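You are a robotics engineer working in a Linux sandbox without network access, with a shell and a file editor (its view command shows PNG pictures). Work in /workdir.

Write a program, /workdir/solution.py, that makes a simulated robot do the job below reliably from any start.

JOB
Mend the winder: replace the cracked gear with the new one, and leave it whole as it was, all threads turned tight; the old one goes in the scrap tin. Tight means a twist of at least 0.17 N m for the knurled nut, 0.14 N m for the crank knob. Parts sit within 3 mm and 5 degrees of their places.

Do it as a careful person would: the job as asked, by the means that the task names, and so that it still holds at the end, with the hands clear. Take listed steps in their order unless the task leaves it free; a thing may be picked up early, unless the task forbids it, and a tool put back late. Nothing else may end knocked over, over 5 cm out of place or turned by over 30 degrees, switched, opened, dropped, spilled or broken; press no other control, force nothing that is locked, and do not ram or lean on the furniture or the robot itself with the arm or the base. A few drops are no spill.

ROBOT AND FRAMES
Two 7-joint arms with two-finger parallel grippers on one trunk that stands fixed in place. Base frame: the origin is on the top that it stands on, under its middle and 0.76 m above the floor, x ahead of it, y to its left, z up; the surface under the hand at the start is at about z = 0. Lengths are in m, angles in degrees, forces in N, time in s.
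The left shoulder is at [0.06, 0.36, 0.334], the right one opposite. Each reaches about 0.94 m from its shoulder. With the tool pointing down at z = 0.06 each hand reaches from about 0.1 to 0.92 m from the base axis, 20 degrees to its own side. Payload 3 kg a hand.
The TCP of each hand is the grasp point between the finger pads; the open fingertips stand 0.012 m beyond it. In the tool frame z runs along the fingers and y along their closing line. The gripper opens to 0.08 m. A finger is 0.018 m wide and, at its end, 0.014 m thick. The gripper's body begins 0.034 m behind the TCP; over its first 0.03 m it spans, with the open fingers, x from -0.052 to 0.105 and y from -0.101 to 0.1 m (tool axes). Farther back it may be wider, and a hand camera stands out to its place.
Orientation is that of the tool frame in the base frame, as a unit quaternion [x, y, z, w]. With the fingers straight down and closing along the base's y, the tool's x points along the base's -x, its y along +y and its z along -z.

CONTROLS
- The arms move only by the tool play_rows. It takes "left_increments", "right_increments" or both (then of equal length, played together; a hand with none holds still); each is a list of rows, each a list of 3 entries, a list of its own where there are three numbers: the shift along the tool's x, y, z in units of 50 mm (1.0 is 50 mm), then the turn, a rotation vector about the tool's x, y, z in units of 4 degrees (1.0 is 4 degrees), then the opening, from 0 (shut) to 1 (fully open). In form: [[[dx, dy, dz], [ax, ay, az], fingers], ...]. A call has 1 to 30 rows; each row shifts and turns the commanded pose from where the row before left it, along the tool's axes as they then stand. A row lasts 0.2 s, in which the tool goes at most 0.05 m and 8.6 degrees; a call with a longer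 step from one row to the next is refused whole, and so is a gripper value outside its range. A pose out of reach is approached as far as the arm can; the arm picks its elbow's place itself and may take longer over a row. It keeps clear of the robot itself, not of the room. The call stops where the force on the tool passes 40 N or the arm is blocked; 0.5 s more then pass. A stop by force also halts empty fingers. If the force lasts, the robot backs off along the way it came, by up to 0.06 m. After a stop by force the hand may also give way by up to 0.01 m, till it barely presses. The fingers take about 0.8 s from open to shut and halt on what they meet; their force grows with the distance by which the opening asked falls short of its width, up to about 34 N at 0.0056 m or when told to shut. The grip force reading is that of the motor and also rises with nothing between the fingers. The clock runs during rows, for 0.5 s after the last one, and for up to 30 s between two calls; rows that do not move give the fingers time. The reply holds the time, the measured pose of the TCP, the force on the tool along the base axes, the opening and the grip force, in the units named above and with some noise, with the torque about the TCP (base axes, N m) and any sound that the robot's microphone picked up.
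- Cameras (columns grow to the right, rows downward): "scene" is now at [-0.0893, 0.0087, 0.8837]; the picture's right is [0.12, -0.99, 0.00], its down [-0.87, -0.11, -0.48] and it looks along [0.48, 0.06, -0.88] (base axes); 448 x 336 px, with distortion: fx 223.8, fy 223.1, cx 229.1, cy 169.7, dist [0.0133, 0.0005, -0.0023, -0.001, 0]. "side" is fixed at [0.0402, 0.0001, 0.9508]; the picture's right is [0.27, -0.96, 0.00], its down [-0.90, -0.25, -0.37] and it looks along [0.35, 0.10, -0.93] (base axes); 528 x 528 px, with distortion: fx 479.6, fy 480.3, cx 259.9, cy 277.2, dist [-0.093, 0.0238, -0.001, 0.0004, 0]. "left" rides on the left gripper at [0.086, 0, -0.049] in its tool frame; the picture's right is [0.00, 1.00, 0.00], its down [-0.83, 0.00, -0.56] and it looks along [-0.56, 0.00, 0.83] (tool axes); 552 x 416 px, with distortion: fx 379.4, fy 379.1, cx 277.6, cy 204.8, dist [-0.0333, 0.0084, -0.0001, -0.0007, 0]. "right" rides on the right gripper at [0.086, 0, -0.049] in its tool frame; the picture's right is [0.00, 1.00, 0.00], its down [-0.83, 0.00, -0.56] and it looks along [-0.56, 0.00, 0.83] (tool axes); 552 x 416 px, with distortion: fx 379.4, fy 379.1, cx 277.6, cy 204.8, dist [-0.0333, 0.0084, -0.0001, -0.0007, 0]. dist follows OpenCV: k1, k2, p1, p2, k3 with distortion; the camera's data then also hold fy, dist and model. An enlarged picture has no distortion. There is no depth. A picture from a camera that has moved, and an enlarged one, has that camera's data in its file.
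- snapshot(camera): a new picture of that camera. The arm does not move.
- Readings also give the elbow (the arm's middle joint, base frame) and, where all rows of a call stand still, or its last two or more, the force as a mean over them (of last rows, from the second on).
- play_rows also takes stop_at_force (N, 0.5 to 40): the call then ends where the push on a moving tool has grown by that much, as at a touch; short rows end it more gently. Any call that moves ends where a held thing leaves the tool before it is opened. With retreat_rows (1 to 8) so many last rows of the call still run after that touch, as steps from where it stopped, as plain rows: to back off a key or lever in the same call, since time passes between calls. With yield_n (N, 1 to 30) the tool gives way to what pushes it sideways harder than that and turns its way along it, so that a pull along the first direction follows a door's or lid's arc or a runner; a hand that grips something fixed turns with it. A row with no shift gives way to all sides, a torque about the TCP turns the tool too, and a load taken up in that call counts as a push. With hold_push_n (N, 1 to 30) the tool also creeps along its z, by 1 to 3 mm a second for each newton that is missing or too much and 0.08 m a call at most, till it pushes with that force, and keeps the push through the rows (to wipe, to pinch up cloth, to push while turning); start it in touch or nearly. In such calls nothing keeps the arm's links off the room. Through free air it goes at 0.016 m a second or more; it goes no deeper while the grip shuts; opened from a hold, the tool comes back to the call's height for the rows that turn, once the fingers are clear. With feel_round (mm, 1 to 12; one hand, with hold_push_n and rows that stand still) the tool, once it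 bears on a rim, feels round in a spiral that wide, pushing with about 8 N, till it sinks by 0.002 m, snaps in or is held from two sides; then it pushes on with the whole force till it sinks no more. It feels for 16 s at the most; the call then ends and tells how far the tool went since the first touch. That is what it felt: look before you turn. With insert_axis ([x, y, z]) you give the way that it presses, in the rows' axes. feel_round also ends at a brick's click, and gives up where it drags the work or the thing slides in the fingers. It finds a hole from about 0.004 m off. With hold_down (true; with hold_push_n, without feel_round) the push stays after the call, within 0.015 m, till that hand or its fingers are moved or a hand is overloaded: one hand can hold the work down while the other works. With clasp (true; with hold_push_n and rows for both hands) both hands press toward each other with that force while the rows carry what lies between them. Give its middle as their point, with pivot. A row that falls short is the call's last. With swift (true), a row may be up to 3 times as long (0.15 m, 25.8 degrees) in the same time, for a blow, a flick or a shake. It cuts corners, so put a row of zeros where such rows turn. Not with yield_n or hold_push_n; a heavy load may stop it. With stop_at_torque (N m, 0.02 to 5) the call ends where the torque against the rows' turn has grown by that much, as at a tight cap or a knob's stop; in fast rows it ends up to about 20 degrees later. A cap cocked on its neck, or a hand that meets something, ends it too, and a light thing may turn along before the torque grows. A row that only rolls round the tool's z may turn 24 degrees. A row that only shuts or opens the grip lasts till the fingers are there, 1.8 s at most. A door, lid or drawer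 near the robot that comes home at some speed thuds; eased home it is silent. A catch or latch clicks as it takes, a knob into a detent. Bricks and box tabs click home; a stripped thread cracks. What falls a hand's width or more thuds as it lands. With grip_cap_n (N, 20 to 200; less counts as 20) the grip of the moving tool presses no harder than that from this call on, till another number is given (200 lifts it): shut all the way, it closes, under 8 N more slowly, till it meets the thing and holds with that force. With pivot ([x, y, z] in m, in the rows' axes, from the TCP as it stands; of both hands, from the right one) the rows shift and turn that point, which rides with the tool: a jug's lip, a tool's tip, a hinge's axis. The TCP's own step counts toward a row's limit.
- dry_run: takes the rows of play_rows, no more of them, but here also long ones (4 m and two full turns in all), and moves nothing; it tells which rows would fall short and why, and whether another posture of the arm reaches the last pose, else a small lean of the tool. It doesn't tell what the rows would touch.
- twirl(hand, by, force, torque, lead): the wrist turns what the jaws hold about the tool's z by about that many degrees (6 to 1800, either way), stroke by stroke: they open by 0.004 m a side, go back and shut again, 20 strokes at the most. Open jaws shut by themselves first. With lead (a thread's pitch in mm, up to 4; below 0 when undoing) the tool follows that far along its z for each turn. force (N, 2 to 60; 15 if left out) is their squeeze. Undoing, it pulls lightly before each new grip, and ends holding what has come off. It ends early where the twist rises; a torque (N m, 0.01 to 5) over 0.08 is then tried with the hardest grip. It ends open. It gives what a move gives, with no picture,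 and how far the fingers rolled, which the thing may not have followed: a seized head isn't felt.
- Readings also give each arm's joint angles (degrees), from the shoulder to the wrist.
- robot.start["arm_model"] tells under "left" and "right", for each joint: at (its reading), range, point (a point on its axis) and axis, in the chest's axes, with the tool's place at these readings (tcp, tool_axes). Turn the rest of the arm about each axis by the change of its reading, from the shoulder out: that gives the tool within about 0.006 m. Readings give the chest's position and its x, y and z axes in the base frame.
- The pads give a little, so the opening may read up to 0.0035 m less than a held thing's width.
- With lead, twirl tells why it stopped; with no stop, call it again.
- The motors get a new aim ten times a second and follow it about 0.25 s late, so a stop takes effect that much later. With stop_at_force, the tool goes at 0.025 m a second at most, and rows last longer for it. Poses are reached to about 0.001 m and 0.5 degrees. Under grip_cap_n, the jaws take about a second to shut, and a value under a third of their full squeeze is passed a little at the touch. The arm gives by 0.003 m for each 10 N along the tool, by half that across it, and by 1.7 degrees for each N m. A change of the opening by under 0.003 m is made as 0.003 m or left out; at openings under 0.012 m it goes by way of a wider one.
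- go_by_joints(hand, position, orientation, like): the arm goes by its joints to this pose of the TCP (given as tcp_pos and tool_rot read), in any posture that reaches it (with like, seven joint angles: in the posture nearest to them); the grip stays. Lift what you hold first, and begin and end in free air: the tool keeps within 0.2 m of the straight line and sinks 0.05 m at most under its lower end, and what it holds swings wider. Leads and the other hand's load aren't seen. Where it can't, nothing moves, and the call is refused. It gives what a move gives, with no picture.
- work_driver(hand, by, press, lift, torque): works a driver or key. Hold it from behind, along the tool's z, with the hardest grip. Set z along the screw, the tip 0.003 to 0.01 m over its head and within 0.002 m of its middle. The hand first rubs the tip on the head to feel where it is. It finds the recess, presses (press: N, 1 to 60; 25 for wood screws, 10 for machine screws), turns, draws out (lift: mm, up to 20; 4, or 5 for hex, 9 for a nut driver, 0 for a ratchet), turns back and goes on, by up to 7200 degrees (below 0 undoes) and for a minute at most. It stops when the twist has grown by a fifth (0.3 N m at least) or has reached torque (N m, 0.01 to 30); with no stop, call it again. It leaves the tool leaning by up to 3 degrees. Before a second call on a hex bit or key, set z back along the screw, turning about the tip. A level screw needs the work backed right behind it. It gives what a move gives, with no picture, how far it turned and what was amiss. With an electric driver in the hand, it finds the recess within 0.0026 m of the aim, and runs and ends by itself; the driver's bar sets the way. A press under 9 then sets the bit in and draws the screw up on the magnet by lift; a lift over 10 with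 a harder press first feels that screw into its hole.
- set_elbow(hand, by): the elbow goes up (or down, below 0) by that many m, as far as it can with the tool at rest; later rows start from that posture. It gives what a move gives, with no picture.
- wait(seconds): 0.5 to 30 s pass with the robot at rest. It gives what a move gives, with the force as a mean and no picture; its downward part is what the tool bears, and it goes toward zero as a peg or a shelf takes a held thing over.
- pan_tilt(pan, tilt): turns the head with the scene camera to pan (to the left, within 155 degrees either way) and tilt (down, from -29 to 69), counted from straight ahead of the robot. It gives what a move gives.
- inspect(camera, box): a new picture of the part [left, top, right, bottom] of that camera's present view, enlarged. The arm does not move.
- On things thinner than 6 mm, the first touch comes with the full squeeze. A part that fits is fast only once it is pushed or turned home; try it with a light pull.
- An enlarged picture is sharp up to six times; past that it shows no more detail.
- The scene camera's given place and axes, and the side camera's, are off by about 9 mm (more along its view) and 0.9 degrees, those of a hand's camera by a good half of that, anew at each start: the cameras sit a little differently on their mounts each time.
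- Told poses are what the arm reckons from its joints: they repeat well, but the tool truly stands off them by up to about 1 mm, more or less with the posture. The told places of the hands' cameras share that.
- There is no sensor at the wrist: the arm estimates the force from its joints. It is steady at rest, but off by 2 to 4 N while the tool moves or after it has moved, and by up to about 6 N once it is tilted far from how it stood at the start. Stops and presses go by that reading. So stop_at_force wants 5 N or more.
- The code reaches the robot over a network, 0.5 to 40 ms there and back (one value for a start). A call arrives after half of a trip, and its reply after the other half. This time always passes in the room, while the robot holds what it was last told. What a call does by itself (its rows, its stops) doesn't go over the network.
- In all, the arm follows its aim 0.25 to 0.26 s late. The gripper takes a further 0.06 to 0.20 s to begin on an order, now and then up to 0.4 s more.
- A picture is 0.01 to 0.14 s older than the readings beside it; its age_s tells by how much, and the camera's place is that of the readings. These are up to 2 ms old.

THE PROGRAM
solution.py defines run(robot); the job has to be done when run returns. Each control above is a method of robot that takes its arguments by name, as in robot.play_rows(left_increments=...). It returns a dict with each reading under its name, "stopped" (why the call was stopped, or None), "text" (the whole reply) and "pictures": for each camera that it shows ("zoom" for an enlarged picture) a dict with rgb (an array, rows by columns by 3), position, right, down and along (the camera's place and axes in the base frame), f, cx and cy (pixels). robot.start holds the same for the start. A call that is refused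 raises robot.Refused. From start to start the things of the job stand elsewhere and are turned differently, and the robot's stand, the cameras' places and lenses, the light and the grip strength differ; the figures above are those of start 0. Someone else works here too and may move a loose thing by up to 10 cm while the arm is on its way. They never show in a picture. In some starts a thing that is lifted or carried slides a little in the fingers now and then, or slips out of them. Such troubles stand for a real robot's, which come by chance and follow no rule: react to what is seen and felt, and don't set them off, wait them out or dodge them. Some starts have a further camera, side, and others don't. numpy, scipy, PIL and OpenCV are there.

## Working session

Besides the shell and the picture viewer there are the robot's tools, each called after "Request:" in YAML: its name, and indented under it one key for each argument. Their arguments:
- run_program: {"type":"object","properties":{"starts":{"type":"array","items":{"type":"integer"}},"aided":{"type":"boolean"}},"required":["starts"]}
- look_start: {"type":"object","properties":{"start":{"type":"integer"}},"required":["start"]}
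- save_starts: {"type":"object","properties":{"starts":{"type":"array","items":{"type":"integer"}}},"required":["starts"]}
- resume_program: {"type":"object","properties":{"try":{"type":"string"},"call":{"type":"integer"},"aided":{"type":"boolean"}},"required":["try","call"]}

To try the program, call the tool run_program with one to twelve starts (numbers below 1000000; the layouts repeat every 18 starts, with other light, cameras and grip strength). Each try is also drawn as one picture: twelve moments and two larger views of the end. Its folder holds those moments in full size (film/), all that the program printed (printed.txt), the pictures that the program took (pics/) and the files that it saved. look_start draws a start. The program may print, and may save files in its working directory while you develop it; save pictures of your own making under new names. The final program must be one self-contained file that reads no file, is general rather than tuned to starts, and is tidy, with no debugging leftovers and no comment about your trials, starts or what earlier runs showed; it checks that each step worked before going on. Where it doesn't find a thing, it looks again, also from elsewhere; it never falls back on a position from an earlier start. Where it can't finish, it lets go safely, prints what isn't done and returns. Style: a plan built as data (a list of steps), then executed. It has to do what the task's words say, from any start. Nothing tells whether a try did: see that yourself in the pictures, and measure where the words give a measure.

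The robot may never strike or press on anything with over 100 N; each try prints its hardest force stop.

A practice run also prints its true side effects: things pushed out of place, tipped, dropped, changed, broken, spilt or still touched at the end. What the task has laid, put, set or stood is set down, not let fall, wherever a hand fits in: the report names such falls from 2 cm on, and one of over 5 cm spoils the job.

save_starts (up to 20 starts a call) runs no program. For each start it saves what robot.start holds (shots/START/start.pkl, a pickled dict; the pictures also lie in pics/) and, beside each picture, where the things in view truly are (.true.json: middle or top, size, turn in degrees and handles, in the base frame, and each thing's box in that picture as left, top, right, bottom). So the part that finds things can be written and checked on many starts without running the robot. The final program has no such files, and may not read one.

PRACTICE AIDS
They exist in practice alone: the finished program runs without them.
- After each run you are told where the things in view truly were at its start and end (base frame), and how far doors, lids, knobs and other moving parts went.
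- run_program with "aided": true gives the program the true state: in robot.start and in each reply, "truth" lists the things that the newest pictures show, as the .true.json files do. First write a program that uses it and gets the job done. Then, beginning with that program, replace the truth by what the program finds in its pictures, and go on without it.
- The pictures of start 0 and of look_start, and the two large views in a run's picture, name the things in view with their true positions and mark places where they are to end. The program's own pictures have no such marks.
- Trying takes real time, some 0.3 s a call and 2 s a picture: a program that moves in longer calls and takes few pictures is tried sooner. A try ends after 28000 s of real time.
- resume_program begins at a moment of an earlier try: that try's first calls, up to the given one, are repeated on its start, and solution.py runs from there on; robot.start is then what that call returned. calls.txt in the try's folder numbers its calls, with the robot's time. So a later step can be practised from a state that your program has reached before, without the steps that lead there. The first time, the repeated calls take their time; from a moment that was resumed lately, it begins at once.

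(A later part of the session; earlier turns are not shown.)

```bash
cd /workdir && cat src/20_shapes* src/50_bench* src/40_arm*
```

```text
# ---------------------------------------------------------------- the things

def stud(height, tip=2.0):
    return [Solid((0, 3), (height - 1.6, 3), (height, tip), rims=(-1,))]


def shafted(teeth):
    return [Toothed(teeth, 0), Solid((10, 10.5), (31.5, 10.5), (32, 10), rims=(-1,)),
            Solid((32, 0.3), (44.8, 0.3), core=(13.4, 13.4), rims=(-1,))]


def fingers(opening):
    return [block(low, high, (width, thick), at=(0, side * (opening / MM + thick) / 2))
            for side in (-1, 1) for low, high, width, thick in ((-8, 12, 18, 14), (-34, -8, 20, 28))]


STUD_V, CRANK_V, IDLER_V, CONE_V = 132, -50, 21, 64     # places along the winder
HANDLE = 0, -53.3, 36                                   # the thick of the crank's handle

BASE = [Solid((0, 0.1), (0.4, 1.5), (1.5, 2.6), (3, 3), (13, 3), (14.5, 2.6), (15.6, 1.5), (16, 0.1), core=(109, 304)),
        Solid((16, 10), (38, 10), at=(0, -STUD_V), rims=(-1,)), Solid((16, 10), (38, 10), at=(0, STUD_V), rims=(-1,)),
        Solid((16, 2), (122, 2), at=(50, 145)), Solid((122, 2), (142, 2), core=(0, 16), at=(50, 145), flanks=False)]
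PLATE = [block(0, 10, (36, 296), rims=(0, 1)),
         *[bore(radius, face, (0, along)) for face in (0, 10)
           for radius, along in ((11.3, CRANK_V), (11.3, CONE_V), (3.75, -STUD_V), (3.75, STUD_V))]]
NUT = [Solid((0, 12.1), (1.2, 12.5), (10.7, 12.5), (11.9, 11.85), rims=(0, -1)), bore(3.35, 0), bore(3.35, 11.9)]
KNOB = [Solid((0, 12.1), (1.2, 12.4), (10.7, 12.4), (11.9, 11.85), (15.8, 10.5), rims=(0, -2, -1)), bore(3.35, 0)]
CRANK = [Solid((0, 16), (12.7, 16), rims=(0, -1)), block(0, 12.7, (15, 15), rims=(0, -1), flanks=False, hole=True),
         Solid((1.9, 0.5), (3.9, 2.5), (9, 2.5), (11, 0.5), core=(10.6, 45), at=(0, -37)),
         Solid((11, 4.9), (30.4, 9.3), (36.3, 10.4), (46.5, 7.5), (48, 5.8), at=HANDLE[:2])]
CONE = [Solid((0, 21.7), (15, 21), flanks=False), Solid((15, 40), (18, 40), rims=(-1,)),
        Solid((18, 20.8), (93, 17.2), (95.5, 14.7))]
GEAR = [Toothed(14, 90), Solid((10, 10.2), (19.7, 10.2), (20.5, 9.6), rims=(-1,)), bore(3.4, 0), bore(3.4, 20.5)]
TIN = [Solid((0, 8.6), (3, 11.6), (18.3, 12.4), (20.3, 11.4), core=(76.8, 76.8), hole=True),
       block(0, 3, (88, 88), flanks=False),
       *[block(3, 20, np.where(at, 2, 86), at=at, flanks=False) for at in ((48, 0), (-48, 0), (0, 48), (0, -48))]]
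BACKDROP = [Solid(*[(height, 200 - 0.73 * height) for height in range(0, 271, 10)], core=(200, 1400), at=(318, 0)),
            block(0, 190, (300, 400), at=(235, 500))]
HAND = [block(-64, -34, (40, 202)), block(-140, -64, (58, 204)), block(-76, -40, (26, 34), at=(-39, 0)),
        block(-80, -62, (44, 30), at=(45, 0)), block(-80, -44, (42, 44), at=(84.5, 0)),
        Solid((-165, 50), (-103, 50), core=(70, 0)), Solid((-270, 75), (-165, 75))]


@dataclass
class Hold:
    """How the hand takes a part: it pinches it at a height (mm).

    yaw and tilt are the hand's while the part is on the winder; a keyed part is taken that way
    wherever it stands. One that has fallen may be taken at other points too, or up to leeway aside.
    """
    height: float
    yaw: float = 0.0
    tilt: float = 0.0
    keyed: bool = False
    others: tuple = ()
    leeway: float = 6.0


@dataclass
class Thread:
    """The twist that makes a part tight, and the yaws between which the hand has room to turn it."""
    twist: float
    room: tuple = (0, 240)


@dataclass(eq=False)
class Thing:
    """Something on the bench."""
    name: str
    shape: list
    seat: tuple = None          # where it sits on the winder: mm along it, and above its foot
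    bearer: str = None          # what it sits on there
    entry: float = 0.0          # how far it goes down on the bearer, in mm
    turn: float = 0.0           # how it is turned on the bearer
    period: float = 360.0       # the turn after which it fits again
    doubt: float = 0.0          # the turn within which it may have to be felt for
    thread: Thread = None
    hold: Hold = None
    spot: tuple = None          # where it waits: mm across and along the winder, and the hand's yaw
    wobble: float = 0.1         # how far it may lean where it stands
    soft: bool = False          # its edges are rounded and faint
    two_faced: bool = False     # it looks the same upside down
    rests: tuple = (0,)         # the angles by which it may lie tipped about its y axis
    props: tuple = (0,)         # and those by which one of its ends may be propped up
    pose: np.ndarray = None
    tints: list = ()            # the colours in which it has been seen
    mounted: bool = True        # it is on the winder
    upset: bool = False         # it is astray, and may lie in any way, at any height
    misses: tuple = ()          # the stances in which the hand has failed to take it
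    missing: bool = False       # it has to be looked for


def things_of_the_job():
    def gear(name, **more):
        return Thing(name, GEAR, (IDLER_V, 16), "idler pin", 21, period=360 / 14, doubt=12,
                     hold=Hold(18.5, 90, others=[(0, 0, 5)]), spot=(-30, -220, 90), rests=(0, 90, 150, 180), **more)

    def nut(side, along, hold, **more):
        return Thing(f"{side} nut", NUT, (along, 48), f"{side} stud", 11, period=1, two_faced=True, rests=(0, 90),
                     hold=Hold(*hold, others=[(0, 0, 3)]), **more)

    things = [
        Thing("base", BASE, (0, 0)),
        Thing("right stud", stud(21), (-STUD_V, 38)),
        Thing("left stud", stud(21), (STUD_V, 38)),
        Thing("crank pin", stud(11), (CRANK_V, 61)),
        Thing("idler pin", stud(21, 1.5), (IDLER_V, 16)),
        Thing("large gear", shafted(26), (CRANK_V, 16)),
        Thing("small gear", [*shafted(10), bore(3.4, 44.8)], (CONE_V, 16)),
        gear("cracked gear"),
        gear("new gear", mounted=False),
        Thing("plate", PLATE, (0, 38), "base", 24, two_faced=True,
              hold=Hold(6.5, 90, keyed=True, leeway=30), spot=(-103, 0, 90)),
        nut("right", -STUD_V, (7.5, 0, 0), thread=Thread(0.17), spot=(110, -172, 0)),
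        nut("left", STUD_V, (8.2, 15, -12), thread=Thread(0.17, (-40, 70)), spot=(143, -16, 0)),
        Thing("crank", CRANK, (CRANK_V, 48.5), "large gear", 24, doubt=6, wobble=3,
              rests=(0, -87, 87), props=(0, -30, 30),
              hold=Hold(8.8, 248, keyed=True, others=[HANDLE, (0, -33, 6.5)]), spot=(124, -92, 0)),
        Thing("knob", KNOB, (CRANK_V, 62.4), "crank pin", 10, period=1, rests=(0, 90, 180),
              thread=Thread(0.14), hold=Hold(7), spot=(146, -172, 0)),
        Thing("cone", CONE, (CONE_V, 48.7), "small gear", 13, period=90, doubt=48, rests=(0, 42, 107),
              hold=Hold(71, others=[(0, 0, 84), (0, 0, 50)]), spot=(130, 115, 20)),
        Thing("tin", TIN, period=90, soft=True, mounted=False),
    ]
    return {thing.name: thing for thing in things}


# ---------------------------------------------------------------- what is known of the bench

MAT_THICKNESS = 0.008
UPRIGHT = 6         # a thing that leans less than this stands


class Bench:
    """The things of the job with their poses as last seen, and the mat that they stand on."""

    def __init__(self):
        self.things = things_of_the_job()
        self.base = self.things["base"]
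        self.mat = self.mat_half = None
        self.shunned = []       # a scene of the spaces in which no part is to be left

    @property
    def floor(self):
        return self.base.pose[2, 3]

    @property
    def yaw(self):
        return yaw_of(self.base.pose)

    def mounted(self):
        return [thing for thing in self.things.values() if thing.mounted]

    def loose(self):
        return [thing for thing in self.things.values() if thing.hold and not (thing.mounted or self.in_tin(thing))]

    def in_tin(self, thing):
        return np.abs(change_between(self.things["tin"].pose, thing.pose)[0][:2]).max() < 0.03

    def scene(self, *without):
        left_out = [thing.name for thing in without if thing]
        return [(thing.shape, thing.pose) for thing in self.things.values()
                if thing.pose is not None and thing.name not in left_out]

    def backdrop(self):
        """The room that the things behind the mat may take up."""
        return BACKDROP, self.mat @ frame(x=self.mat_half[0])

    def relief(self, margin, floor, *without):
        return Relief([*self.scene(*without), self.backdrop()], self.floor + floor, margin)

    def on_mat(self, points, border=0.0):
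        return (np.abs(moved(inverse(self.mat), points)[..., :2]) < self.mat_half - border).all(-1)

    def is_sunk(self, thing, pose):
        return moved(pose, cloud(thing.shape))[:, 2].min() < self.floor - 0.005

    def ground(self, thing):
        """A function that gives the height on which a thing would lie at some points."""
        relief = Relief(self.scene(thing), self.floor - MAT_THICKNESS, 0)
        return lambda points: np.maximum(relief.under(points), self.floor - MAT_THICKNESS * ~self.on_mat(points))

    def assembly(self, origin, things=None):
        """The winder as one shape, in the frame of origin."""
        return [Placed(thing.shape, inverse(origin) @ thing.pose) for thing in things or self.mounted()]

    def set_winder(self, pose):
        for thing in self.mounted():
            thing.pose = pose @ frame(0, *np.array(thing.seat) * MM)

    def shift_winder(self, change):
        for thing in self.mounted():
            thing.pose = change @ thing.pose

    def seat_of(self, part):
        bearer = self.things[part.bearer]
        return bearer.pose @ frame(0, *(np.array(part.seat) - bearer.seat) * MM, part.turn)

    def off_seat(self, part):
        """How far a part is from its seat: sideways, and upward."""
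        shift = change_between(self.seat_of(part), part.pose)[0]
        return np.hypot(*shift[:2]), shift[2]

    def is_seated(self, part):
        sideways, upward = self.off_seat(part)
        return part.mounted and sideways < 0.003 and abs(upward) < 0.0022

    def settle_on_bearer(self, part):
        """If a freely fitted part turns out to sit on its bearer, take it so."""
        sideways, upward = self.off_seat(part)
        if lean_of(part.pose) < UPRIGHT and sideways < 0.003 and -0.003 < upward < (0.009 if part.thread else 0.003):
            part.pose = frame(*part.pose[:2, 3], self.seat_of(part)[2, 3], yaw_of(part.pose))
            part.mounted, part.upset = True, False

    def settle_on_mat(self, part):
        """If a freely fitted part turns out to stand on the mat, take it so."""
        if lean_of(part.pose) < UPRIGHT and abs(part.pose[2, 3] - self.floor) < 0.003:
            part.pose, part.upset = frame(*part.pose[:2, 3], self.floor, yaw_of(part.pose)), False


# ---------------------------------------------------------------- the arm

PINCH = 0.007                                 # parts are pinched this far beyond the TCP
FINGERTIP = 0.005                             # and the fingers end this far beyond that
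BRISK, LADEN, GENTLE, CREEP = 0.024, 0.014, 0.005, 0.002    # m a row
SWING, SPIN = 7.5, 23.0                       # degrees a row
YAWS = -40, 255                               # what the wrist allows
TILTS = -28, 50                               # what the hand allows, close to the mat
SHOULDER, CRAMPED = np.array([0.06, -0.36]), 0.3    # the arm is cramped with its wrist this close to its shoulder
LIGHT_GRIP, FIRM_GRIP, FULL_GRIP = 20, 35, 200


def tool_at(stance):
    """The tool's pose at a stance: the pinch point, the yaw, and the tilt about the closing line."""
    return turned(frame(*stance[:4]), (0, 180 + stance[4], 0)) @ frame(z=-PINCH)


def wrist_at(stance):
    return moved(tool_at(stance), (0, 0, -0.21))


def wrist_yaw(yaw):
    return np.mean(YAWS) + wrapped(yaw - np.mean(YAWS))


def stance_of(tool):
    yaw = wrist_yaw(np.degrees(np.arctan2(-tool[0, 1], tool[1, 1])))
    along = moved(frame(yaw=-yaw), tool[:3, 2])
    return np.r_[moved(tool, (0, 0, PINCH)), yaw, np.degrees(np.arctan2(-along[0], -along[2]))]


def raised(stance, height):
    return stance + [0, 0, height, 0, 0]


def at_height(stance, height):
    return np.r_[stance[:2], height, stance[3:]]


def at_yaw(stance, yaw):
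    return np.r_[stance[:3], yaw, stance[4]]


def between(start, end, pace, turn):
    """Stances from start, which is left out, to end, no more than pace and turn apart."""
    change = end - start
    count = np.ceil(max(np.linalg.norm(change[:3]) / pace, np.linalg.norm(change[3:]) / turn, 1))
    return np.linspace(start, end, int(count) + 1)[1:]


class Arm:
    """One arm. Moves are queued as rows, from the pose that it is aimed at, and then played."""

    def __init__(self, robot, hand):
        self.robot, self.hand, self.reply = robot, hand, robot.start
        self.rows, self.opening = [], 0.08
        self.aim = self.stance = None
        self.rebase()

    def rebase(self):
        self.aim = self.tool
        self.stance = stance_of(self.aim)

    def reading(self, name):
        return np.array(self.reply[f"{self.hand}_{name}"])

    @property
    def tool(self):
        pose = frame(*self.reading("tcp_pos"))
        pose[:3, :3] = Rotation.from_quat(self.reading("tool_rot")).as_matrix()
        return pose

    @property
    def height(self):
        return stance_of(self.tool)[2]

    def row(self, shift, turn):
        return [(shift / 0.05).tolist(), (turn / 4).tolist(), float(self.opening / 0.08)]

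    def move(self, stance, pace=BRISK, turn=SWING):
        for aim in map(tool_at, between(self.stance, stance, pace, turn)):
            shift, swing = change_between(self.aim, aim)
            shift = np.round(shift, 4)        # the arm takes its steps in tenths of a millimetre
            self.rows.append(self.row(shift, swing))
            self.aim = nudged(self.aim, np.r_[shift, swing])
        self.stance = stance
        return self

    def rest(self, count=1):
        self.rows += [self.row(np.zeros(3), np.zeros(3))] * count
        return self

    def grip(self, opening):
        self.opening = min(opening, 0.08)
        return self.rest()

    def play(self, free=True, **options):
        """Play the queued rows and tell whether a touch ended them. In free air, errors mend the aim."""
        rows, self.rows = self.rows, []
        if any(np.linalg.norm(turn) * 4 > 8.5 for _, turn, _ in rows):
            options["swift"] = True
        for first in range(0, len(rows), 30):
            self.reply = self.robot.play_rows(**{f"{self.hand}_increments": rows[first:first + 30]}, **options)
            shift, turn = change_between(self.aim, self.tool)
            if self.reply["stopped"]:
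                break
        if self.reply["stopped"] or np.linalg.norm(shift) > 0.006 or np.linalg.norm(turn) > 2:
            self.rebase()
            if self.reply["stopped"] and "stop_at_force" in options:
                return True
            raise Trouble(self.reply["stopped"]) if self.reply["stopped"] else OutOfReach("the arm fell short")
        if free:
            self.aim = nudged(self.aim, 0.35 * np.r_[shift, turn])
        return False

    def go_like(self, stance, joints):
        """Go to a stance in the posture nearest to some joint angles."""
        goal = tool_at(stance)
        self.reply = self.robot.go_by_joints(hand=self.hand, position=place_of(goal).tolist(), like=joints,
                                             orientation=Rotation.from_matrix(goal[:3, :3]).as_quat().tolist())
        self.rebase()
        if self.reply["stopped"] or np.linalg.norm(self.stance[:3] - stance[:3]) > 0.02:
            raise Trouble(self.reply["stopped"] or "the arm fell short")

    def reaches(self, *stances):
        legs = zip([self.stance, *stances], stances)
        path = [self.aim] + [tool_at(each) for start, end in legs for each in between(start, end, 1.0, 60)]
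        rows = [self.row(*change_between(start, end)) for start, end in zip(path, path[1:])]
        return "every row is in reach" in self.robot.dry_run(**{f"{self.hand}_increments": rows})["text"]
```

```bash
cd /workdir && sed -n 276,318p src/60_hand*; cat src/30_vision*
```

```text
    """The hand's tilt that brings a held part most nearly upright, and the lean that is left."""
    tilt = np.clip(np.degrees(np.arctan2(in_hand[0, 2], -in_hand[2, 2])), *TILTS)
    return tilt, lean_of(tool_at(np.r_[0, 0, 0, 0, tilt]) @ in_hand)


def brushes(part, body):
    """Whether some points of the hand meet a part as they come straight down to where they are."""
    points = moved(part.pose, cloud(part.shape))
    body = body[((body < points.max(0)) & (body > points.min(0) - UP)).all(1)]
    path = body[:, None] + np.arange(0, np.ptp(points[:, 2]), 0.002)[:, None] * UP
    return within([(part.shape, part.pose)], path.reshape(-1, 3)).any()


def top_of(part, point):
    """The height of a part's top round a point."""
    column = point + lattice([-6, 0, 6], [-6, 0, 6], np.arange(-20, 60)) * MM
    return column[within([(part.shape, part.pose)], column), 2].max(initial=point[2])


def grasps(part, first):
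    """The stances in which a loose part might be taken, the best first; first is the yaw to begin with."""
    hold, axis = part.hold, part.pose[:3, 2]
    if UPRIGHT < lean_of(part.pose) < 180 - UPRIGHT:
        first = np.degrees(np.arctan2(axis[1], axis[0]))
    all_round = wrist_yaw(first + np.array([0, -30, 30, -60, 60, -90, 90, -120, 120, -150, 150, 180]))
    keyed = wrist_yaw(hold.yaw + yaw_of(part.pose) + np.array([0, 180]))
    places, tilts = [((0, 0, hold.height), keyed if hold.keyed else all_round)], [hold.tilt]
    if part.upset:
        places, tilts = places + [(point, all_round) for point in hold.others], (0, 12, -12, 24, -26, 36, 48)
    ranked = []
    for (point, yaws), tilt in product(places, tilts):
        for yaw in yaws[(yaws >= YAWS[0]) & (yaws <= YAWS[1])]:
            stance = np.r_[moved(part.pose, np.array(point) * MM), yaw, tilt]
            in_hand = inverse(tool_at(stance)) @ part.pose
            skew, lean = np.linalg.norm(skew_of(in_hand)), righting(squared(in_hand))[1]
            for share in (0, 0.5, -0.5, 1, -1) if part.upset else (0,):
                aside = polar(share * hold.leeway * MM, yaw)
                if skew < 30:
                    ranked.append((round(lean / 15 + skew / 8 + 2 * abs(share)), stance + np.r_[aside, 0, 0, 0]))
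    return [stance for _, stance in sorted(ranked, key=lambda each: each[0])
            if not any((np.abs(stance - miss) < [0.007, 0.007, 0.007, 20, 20]).all() for miss in part.misses)]




# ---------------------------------------------------------------- pictures

EDGE_CONTRAST = 2.5
SPANS = 1.5, 1.0, 0.6, 0.4      # how far a fit reaches for edges, round by round, in mm


def told_pose(picture):
    pose = frame(*picture["position"])
    pose[:3, :3] = Rotation.from_matrix(np.array([picture["right"], picture["down"], picture["along"]]).T).as_matrix()
    return pose


class View:
    """A picture, taken by a camera that is mounted on a tool or else stands where it is told to.

    The tool's jaws, and the others (a scene), hide what lies behind them.
    """

    def __init__(self, picture, tool=np.eye(4), mount=None, jaws=()):
        self.rgb = np.asarray(picture["rgb"], np.float32)
        self.focal = np.array([picture["f"], picture.get("fy", picture["f"])])
        self.centre = np.array([picture["cx"], picture["cy"]])
        self.lens = np.array(picture.get("dist", np.zeros(5)))
        self.tool, self.jaws, self.others, self.maps = tool, jaws, [], None
        self.pose = told_pose(picture) if mount is None else tool @ mount

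    def pixels(self, points, camera=None):
        local = moved(inverse(self.pose if camera is None else camera), points)
        flat = local[..., :2] / np.maximum(local[..., 2:], 0.01)
        if self.lens.any():
            square = np.minimum((flat ** 2).sum(-1, keepdims=True), 4)
            k1, k2, p1, p2 = self.lens[:4]
            flat = flat * (1 + k1 * square + k2 * square ** 2 + 2 * flat @ [[p2], [p1]]) + square * [p2, p1]
        return flat * self.focal + self.centre

    def shows(self, pixels, border=3):
        return ((pixels >= border) & (pixels < np.array(self.rgb.shape[1::-1]) - border - 1)).all(-1)

    def sharpness(self, point):
        """Pixels to a metre at that point."""
        return self.focal[0] / max(moved(inverse(self.pose), point)[2], 0.02)

    def hidden(self, points, scene):
        ways = place_of(self.pose) - points
        ways /= np.linalg.norm(ways, axis=1, keepdims=True)
        steps = np.r_[0.7, 1.5:12:1.5, 12:190:2.5] * MM
        path = points[:, None] + ways[:, None] * steps[:, None]
        return within(scene, path.reshape(-1, 3), -0.1 * MM).reshape(len(points), len(steps)).any(1)

    def edges(self, shape, pose, most=700, whole=False):
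        """The edge points of a shape that this picture should show, and their directions.

        With whole, those that it would show if it were large enough and nothing were in the way.
        """
        eye = moved(inverse(pose), place_of(self.pose))
        points, ways = (np.vstack(each) for each in zip(*[e for solid in shape for e in solid.edges(eye)]))
        keep = np.flatnonzero(self.shows(self.pixels(moved(pose, points))) | whole)
        keep = keep[np.linspace(0, len(keep) - 1, min(len(keep), most)).astype(int)]
        others = [] if whole else [*self.others, (self.jaws, self.tool)]
        keep = keep[~self.hidden(moved(pose, points[keep]), [(shape, pose), *others])]
        return points[keep], ways[keep]

    def normals(self, pose, points, ways):
        pixels = self.pixels(moved(pose, points))
        along = self.pixels(moved(pose, points + ways * 0.1 * MM)) - pixels
        along /= np.linalg.norm(along, axis=1, keepdims=True) + 1e-9
        return pixels, along[:, ::-1] * [1, -1]

    def colours(self, pixels):
        grid = np.asarray(pixels, np.float32)
        return cv2.remap(self.rgb, grid.reshape(len(grid), -1, 2), None, cv2.INTER_LINEAR,
                         borderMode=cv2.BORDER_REPLICATE).reshape(grid.shape[:-1] + (3,))

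    def nearest_edges(self, pixels, normals, span):
        """For each point, how far along its normal the best edge lies (pixels), and its contrast."""
        offsets = np.arange(-np.ceil(span) - 2, np.ceil(span) + 2.1, 0.5)
        line = pixels[:, None] + offsets[:, None] * normals[:, None]
        beside = normals[:, None, ::-1] * [1, -1]
        profile = np.mean([self.colours(line + k * beside) for k in (-2, -1, 0, 1, 2)], 0)
        profile = (profile[:, :-2] + 2 * profile[:, 1:-1] + profile[:, 2:]) / 4
        slope, offsets = np.linalg.norm(profile[:, 2:] - profile[:, :-2], axis=2), offsets[2:-2]
        before, here, after = slope[:, :-2], slope[:, 1:-1], slope[:, 2:]
        merit = np.sqrt(here) * ((here >= before) & (here > after)) * np.exp(-(offsets[1:-1] / span) ** 2)
        best = np.arange(len(pixels)), merit.argmax(1)
        bend = np.minimum(before[best] - 2 * here[best] + after[best], -1e-6)
        fine = np.clip((before[best] - after[best]) / (2 * bend), -0.5, 0.5)
        return offsets[1:-1][best[1]] + 0.5 * fine, here[best] * (merit[best] > 0)

    def map_edges(self, spread, mask=1):
        """Note how much of an edge there is near each pixel, for eight directions of its normal."""
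        smooth = cv2.GaussianBlur(self.rgb, (0, 0), 1.0)
        across, down = (cv2.Sobel(smooth, cv2.CV_32F, *order, scale=1 / 8) for order in ((1, 0), (0, 1)))
        slopes = [np.linalg.norm(across * x + down * y, axis=2)
                  for x, y in polar(1.0, np.arange(8) * 22.5).astype(np.float32)]
        maps = [np.maximum(slopes[k] - slopes[k - 4], 0) for k in range(8)]
        self.maps = np.stack([cv2.GaussianBlur(each / (each + 4) * mask, (0, 0), max(spread, 1.0)) for each in maps])

    def merits(self, shape, pose, shifts, whole):
        """How well a shape's edges lie on the mapped ones, for each of some shifts of its pose."""
        points, ways = self.edges(shape, pose, 200 if whole else 400, whole)
        if len(points) < 15:
            return np.zeros(len(shifts))
        normals = self.normals(pose, points, ways)[1]
        layer = np.rint(np.degrees(np.arctan2(normals[:, 1], normals[:, 0])) / 22.5).astype(int) % 8
        pixels = self.pixels(moved(pose, points) + shifts[:, None])
        shown = self.shows(pixels, 0)
        column, row = np.moveaxis(np.rint(pixels).astype(int) * shown[..., None], -1, 0)
        return np.where(shown, self.maps[layer, row, column], 0).mean(1)

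    def tints(self):
        """The picture's colours, on a scale that heeds hue much more than brightness."""
        logs = np.log(cv2.GaussianBlur(self.rgb, (0, 0), 1.0) + 8)
        return logs - 0.85 * logs.mean(2, keepdims=True)

    def tints_of(self, shape, pose):
        points = moved(pose, cloud(shape))
        points = points[self.shows(self.pixels(points))]
        points = points[::len(points) // 60 + 1]
        column, row = self.pixels(points[~self.hidden(points, [*self.others, (self.jaws, self.tool)])]).astype(int).T
        return self.tints()[row, column]

    def chances(self, tints):
        """A mask for the edges of a thing with some tints: they are not those of the jaws or the others."""
        mask, own = np.ones(self.rgb.shape[:2], np.float32), self.tints()
        if len(tints):
            likeness = np.mean([np.exp(-((own - tint) ** 2).sum(2) / 0.1 ** 2) for tint in tints], 0)
            mask = cv2.dilate(np.clip(0.25 + 6 * likeness, 0, 1), disc(3))
        for band in bands([(self.jaws, self.tool)]):
            cv2.fillConvexPoly(mask, cv2.convexHull(np.rint(self.pixels(band)).astype(np.int32)), 0)
        for shape, pose in self.others:
            width = round(2 + 0.8 * MM * self.sharpness(place_of(pose)))
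            for pixel in np.rint(self.pixels(moved(pose, self.edges(shape, pose, 3000)[0]))).astype(int):
                cv2.circle(mask, pixel.tolist(), width, 0, -1)
        return mask


# ---------------------------------------------------------------- fitting shapes to pictures

def rank(views, shape, trials, shifts, whole=False):
    """The best of some poses of a shape and their shifts, with its merit."""
    best = trials[0], 0.0
    for trial in trials:
        merits = np.mean([view.merits(shape, trial, shifts, whole) for view in views], 0)
        if merits.max() > best[1]:
            best = frame(*shifts[merits.argmax()]) @ trial, merits.max()
    return best


def best_of(fits, count):
    return sorted(fits, key=lambda fit: -fit[1])[:count]


def capture(view, shape, pose, reach, turns=(0,), ways=np.eye(3)[:2]):
    """Lay a shape roughly on the picture's edges, by a shift within reach along some ways and one of some turns."""
    shifts = lattice(*[np.linspace(-reach, reach, 21)] * len(ways)) @ ways
    view.map_edges(0.06 * reach * view.sharpness(place_of(pose)))
    return rank([view], shape, [pose @ frame(yaw=turn) for turn in turns], shifts)[0]


def turns_within(shape, angle, step):
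    """Turns up to angle either way, so close that no point of the shape skips more than step."""
    count = 0 if is_round(shape) else int(np.ceil(np.radians(angle) * radius_of(shape) / step))
    return np.arange(-count, count + 1) * angle / max(count, 1)


class Pairs:
    """The edge points of a shape, each with the edge that a view shows within span (m) of it."""

    def __init__(self, view, shape, pose, span):
        self.view = view
        self.points, ways = view.edges(shape, pose)
        if not self:
            return
        self.pixels, self.normals = view.normals(pose, self.points, ways)
        self.scale = view.sharpness(moved(pose, self.points.mean(0)))
        self.span = max(span * self.scale, 1.5)
        self.offsets, self.contrast = view.nearest_edges(self.pixels, self.normals, self.span)

    def __bool__(self):
        return len(self.points) >= 15

    def misfit(self, pose, camera=None, give=1):
        across = ((self.view.pixels(moved(pose, self.points), camera) - self.pixels) * self.normals).sum(1)
        errors = (across - self.offsets) / (max(0.3 * self.span, 0.5) * give)
        weights = self.contrast ** 2 / (self.contrast ** 2 + (2 * EDGE_CONTRAST) ** 2)
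        return np.sign(errors) * np.sqrt(weights * np.log1p(errors ** 2) / 2)

    def borne_out(self):
        """Which points lie on an edge that stands out from the grain to either side."""
        grain = np.median([self.view.nearest_edges(self.pixels + self.normals * self.scale * aside * MM, self.normals,
                                                   self.span)[1] for aside in (-3, -2, 2, 3)])
        close = np.abs(self.offsets) < max(0.3 * MM * self.scale, 0.8)
        return close & (self.contrast > max(EDGE_CONTRAST, 2 * grain))


def pair_up(views, shape, pose, span):
    return list(filter(None, (Pairs(view, shape, pose, span * MM) for view in views)))


def support_of(views, shape, pose):
    """The share of a shape's edges that some views bear out."""
    paired = pair_up(views, shape, pose, 0.4)
    return np.concatenate([pairs.borne_out() for pairs in paired]).mean() if paired else 0.0


def refine(views, shape, pose, freedom, spans=SPANS):
    """Fit a shape's pose to the edges in some views, and tell its support; freedom is its give in its six ways."""
    def errors(change):
        return np.concatenate([change, *(pairs.misfit(nudged(pose, change * freedom)) for pairs in paired)])

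    change = np.zeros(6)
    for span in spans:
        paired = pair_up(views, shape, nudged(pose, change * freedom), span)
        change = least_squares(errors, change, x_scale="jac", max_nfev=15).x
    pose = nudged(pose, change * freedom)
    return pose, support_of(views, shape, pose)


def freedom_of(shape, level=0.02, upright=0.00005, lean=0.05):
    return np.array([level, level, upright, lean, lean, 0.01 if is_round(shape) else 20])


def stride_for(shape):
    """The step in which a picture is searched for a shape."""
    return np.clip(radius_of(shape) / 9, 0.002, 0.007)


def attitudes(thing, prop, tip):
    """The poses of a thing that lies tipped on the ground, turned every way, with its middle over the origin."""
    pose = turned(turned(np.eye(4), (prop, 0, 0)), (0, tip, 0))
    points = moved(pose, cloud(thing.shape))
    middle = middle_of(points)
    pose = frame(-middle[0], -middle[1], -points[:, 2].min()) @ pose
    period = 360 if tip % 180 else 1 if is_round(thing.shape) else thing.period
    arc = np.radians(period) * np.hypot(*(points - middle)[:, :2].T).max()
    count = int(np.ceil(arc / (1.5 * stride_for(thing.shape))))
    return [frame(yaw=yaw) @ pose for yaw in np.arange(count) * period / count]


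def scan(views, thing, area, ground):
    """Rough poses of a thing within an area (a pose and half sizes), with their merits.

    ground gives the height on which it would lie at some points; the area's third size counts from there.
    """
    (middle, half), step = area, stride_for(thing.shape)
    for view in views:
        view.map_edges(0.6 * step * view.sharpness(place_of(middle)), view.chances(thing.tints))
    rests = [attitudes(thing, *angles) for angles in (product(thing.props, thing.rests) if thing.upset else [(0, 0)])]
    lines = [np.arange(-each, each + step / 2, step) for each in half[:2]]
    found = []
    for tile in product(*[np.array_split(line, len(line) // 22 + 1) for line in lines]):
        places = moved(middle, lattice(*tile, [0]))
        places[:, 2] = ground(places)
        places = np.vstack([places + UP * height for height in np.arange(-half[2], half[2] + step, 2 * step)])
        centre = places.mean(0)
        if views[0].shows(views[0].pixels(places)).any():
            found += [rank(views, thing.shape, [frame(*centre) @ pose for pose in poses], places - centre, True)
                      for poses in rests]
    return found


def polish(views, thing, poses):
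    """The best fit, in all six ways, that can be reached from some rough poses by ever finer trials."""
    shape, points, masks = thing.shape, cloud(thing.shape), [view.chances(thing.tints) for view in views]
    middle, step = middle_of(points), 1.5 * stride_for(shape)
    levers = np.sqrt(((points - middle) ** 2 @ (1 - np.eye(3))).max(0))
    sides = lattice([-1, 0, 1], [-1, 0, 1], [0] if is_round(shape) else [-1, 0, 1])
    shifts = lattice(*[np.linspace(-1.5, 1.5, 5)] * 3)
    while step > 0.0007:
        for view, mask in zip(views, masks):
            view.map_edges(0.4 * step * view.sharpness(place_of(poses[0])), mask)
        swings = sides * np.minimum(np.degrees(1.5 * step / levers), 15)
        poses = [rank(views, shape, [turned(pose, swing, middle) for swing in swings], shifts * step, True)[0]
                 for pose in poses]
        step *= 0.7
    return best_of([refine(views, shape, pose, freedom_of(shape, upright=0.02, lean=20)) for pose in poses], 1)[0]


CALIBRATION_FREEDOM = np.array([[0.02, 0.02, 0.002, 0.1, 0.1, 5], [0.005, 0.005, 0.005, 0.6, 0.6, 0.6]])


def calibrate(views, mount, shape, pose, reach):
    """A camera's true mount, with the pose and the support of one shape that all its views show."""
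    guesses = [refine([view], shape, capture(view, shape, pose, reach, (-1.5, 0, 1.5)),
                      np.array([0.02, 0.02, 0.01, 0.5, 0.5, 5]))[0] for view in views]

    def mended(change):
        return map(nudged, (pose, mount), change.reshape(2, 6) * CALIBRATION_FREEDOM)

    def errors(change):
        trial, camera = mended(change)
        return np.concatenate([change, *(pairs.misfit(trial, pairs.view.tool @ camera, give) for pairs in paired)])

    change = np.zeros(12)
    for span, give in ((0.8, 12), (1.2, 1), (0.8, 1), (0.5, 1), (0.4, 1)):
        paired = [pairs for view, guess in zip(views, guesses) for pairs in pair_up([view], shape, guess, span)]
        change = least_squares(errors, change, x_scale="jac", max_nfev=25).x
        guess, camera = mended(change)
        guesses = [guess] * len(views)
        for view in views:
            view.pose = view.tool @ camera
    return camera, guess, support_of(views, shape, guess)


def find_mat(view):
    """The blue mat's pose and half sizes, and the pose of the largest thing on it; None if they don't show."""
    cell, corner = 0.002, np.array([0.0, -0.7])
    grid = lattice(np.arange(450), np.arange(700)).reshape(450, 700, 2) * cell + corner
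    pixels = view.pixels(np.dstack([grid, np.full(grid.shape[:2], 0.01)]))
    red, _, blue = np.moveaxis(cv2.GaussianBlur(view.colours(pixels), (0, 0), 1.5) + 1, -1, 0)
    blueness = blue / red * view.shows(pixels)

    def largest(mask):
        cleaned = cv2.morphologyEx(mask.astype(np.uint8), cv2.MORPH_OPEN, disc(5))
        count, labels, stats, _ = cv2.connectedComponentsWithStats(cleaned)
        return labels == (1 + stats[1:, cv2.CC_STAT_AREA].argmax() if count > 1 else -1)

    def oblong(mask):
        corners = cv2.boxPoints(cv2.minAreaRect(np.argwhere(mask).astype(np.float32))) * cell + corner
        short, long = sorted(np.diff(corners[:3], axis=0), key=np.linalg.norm)
        yaw = wrapped(np.degrees(np.arctan2(short[1], short[0])), 180)
        return frame(*corners.mean(0), 0.0, yaw), np.linalg.norm([short, long], axis=1) / 2

    def filled(mask):
        outlines = cv2.findContours(mask.astype(np.uint8), cv2.RETR_EXTERNAL, cv2.CHAIN_APPROX_SIMPLE)[0]
        return cv2.fillPoly(np.zeros(mask.shape, np.uint8), outlines, 1) > 0

    def merit(mask):
        area = filled(mask).sum() * cell ** 2
        return area * (area / np.prod(2 * oblong(mask)[1])) ** 6 if mask.any() else 0.0

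    mat = max((largest(blueness > level) for level in np.arange(1.15, 2.0, 0.07)), key=merit)
    if merit(mat) < 0.05:
        return None
    island = largest(filled(mat) & ~mat)
    return (*oblong(mat), oblong(island)[0]) if island.sum() * cell ** 2 > 0.02 else None
```

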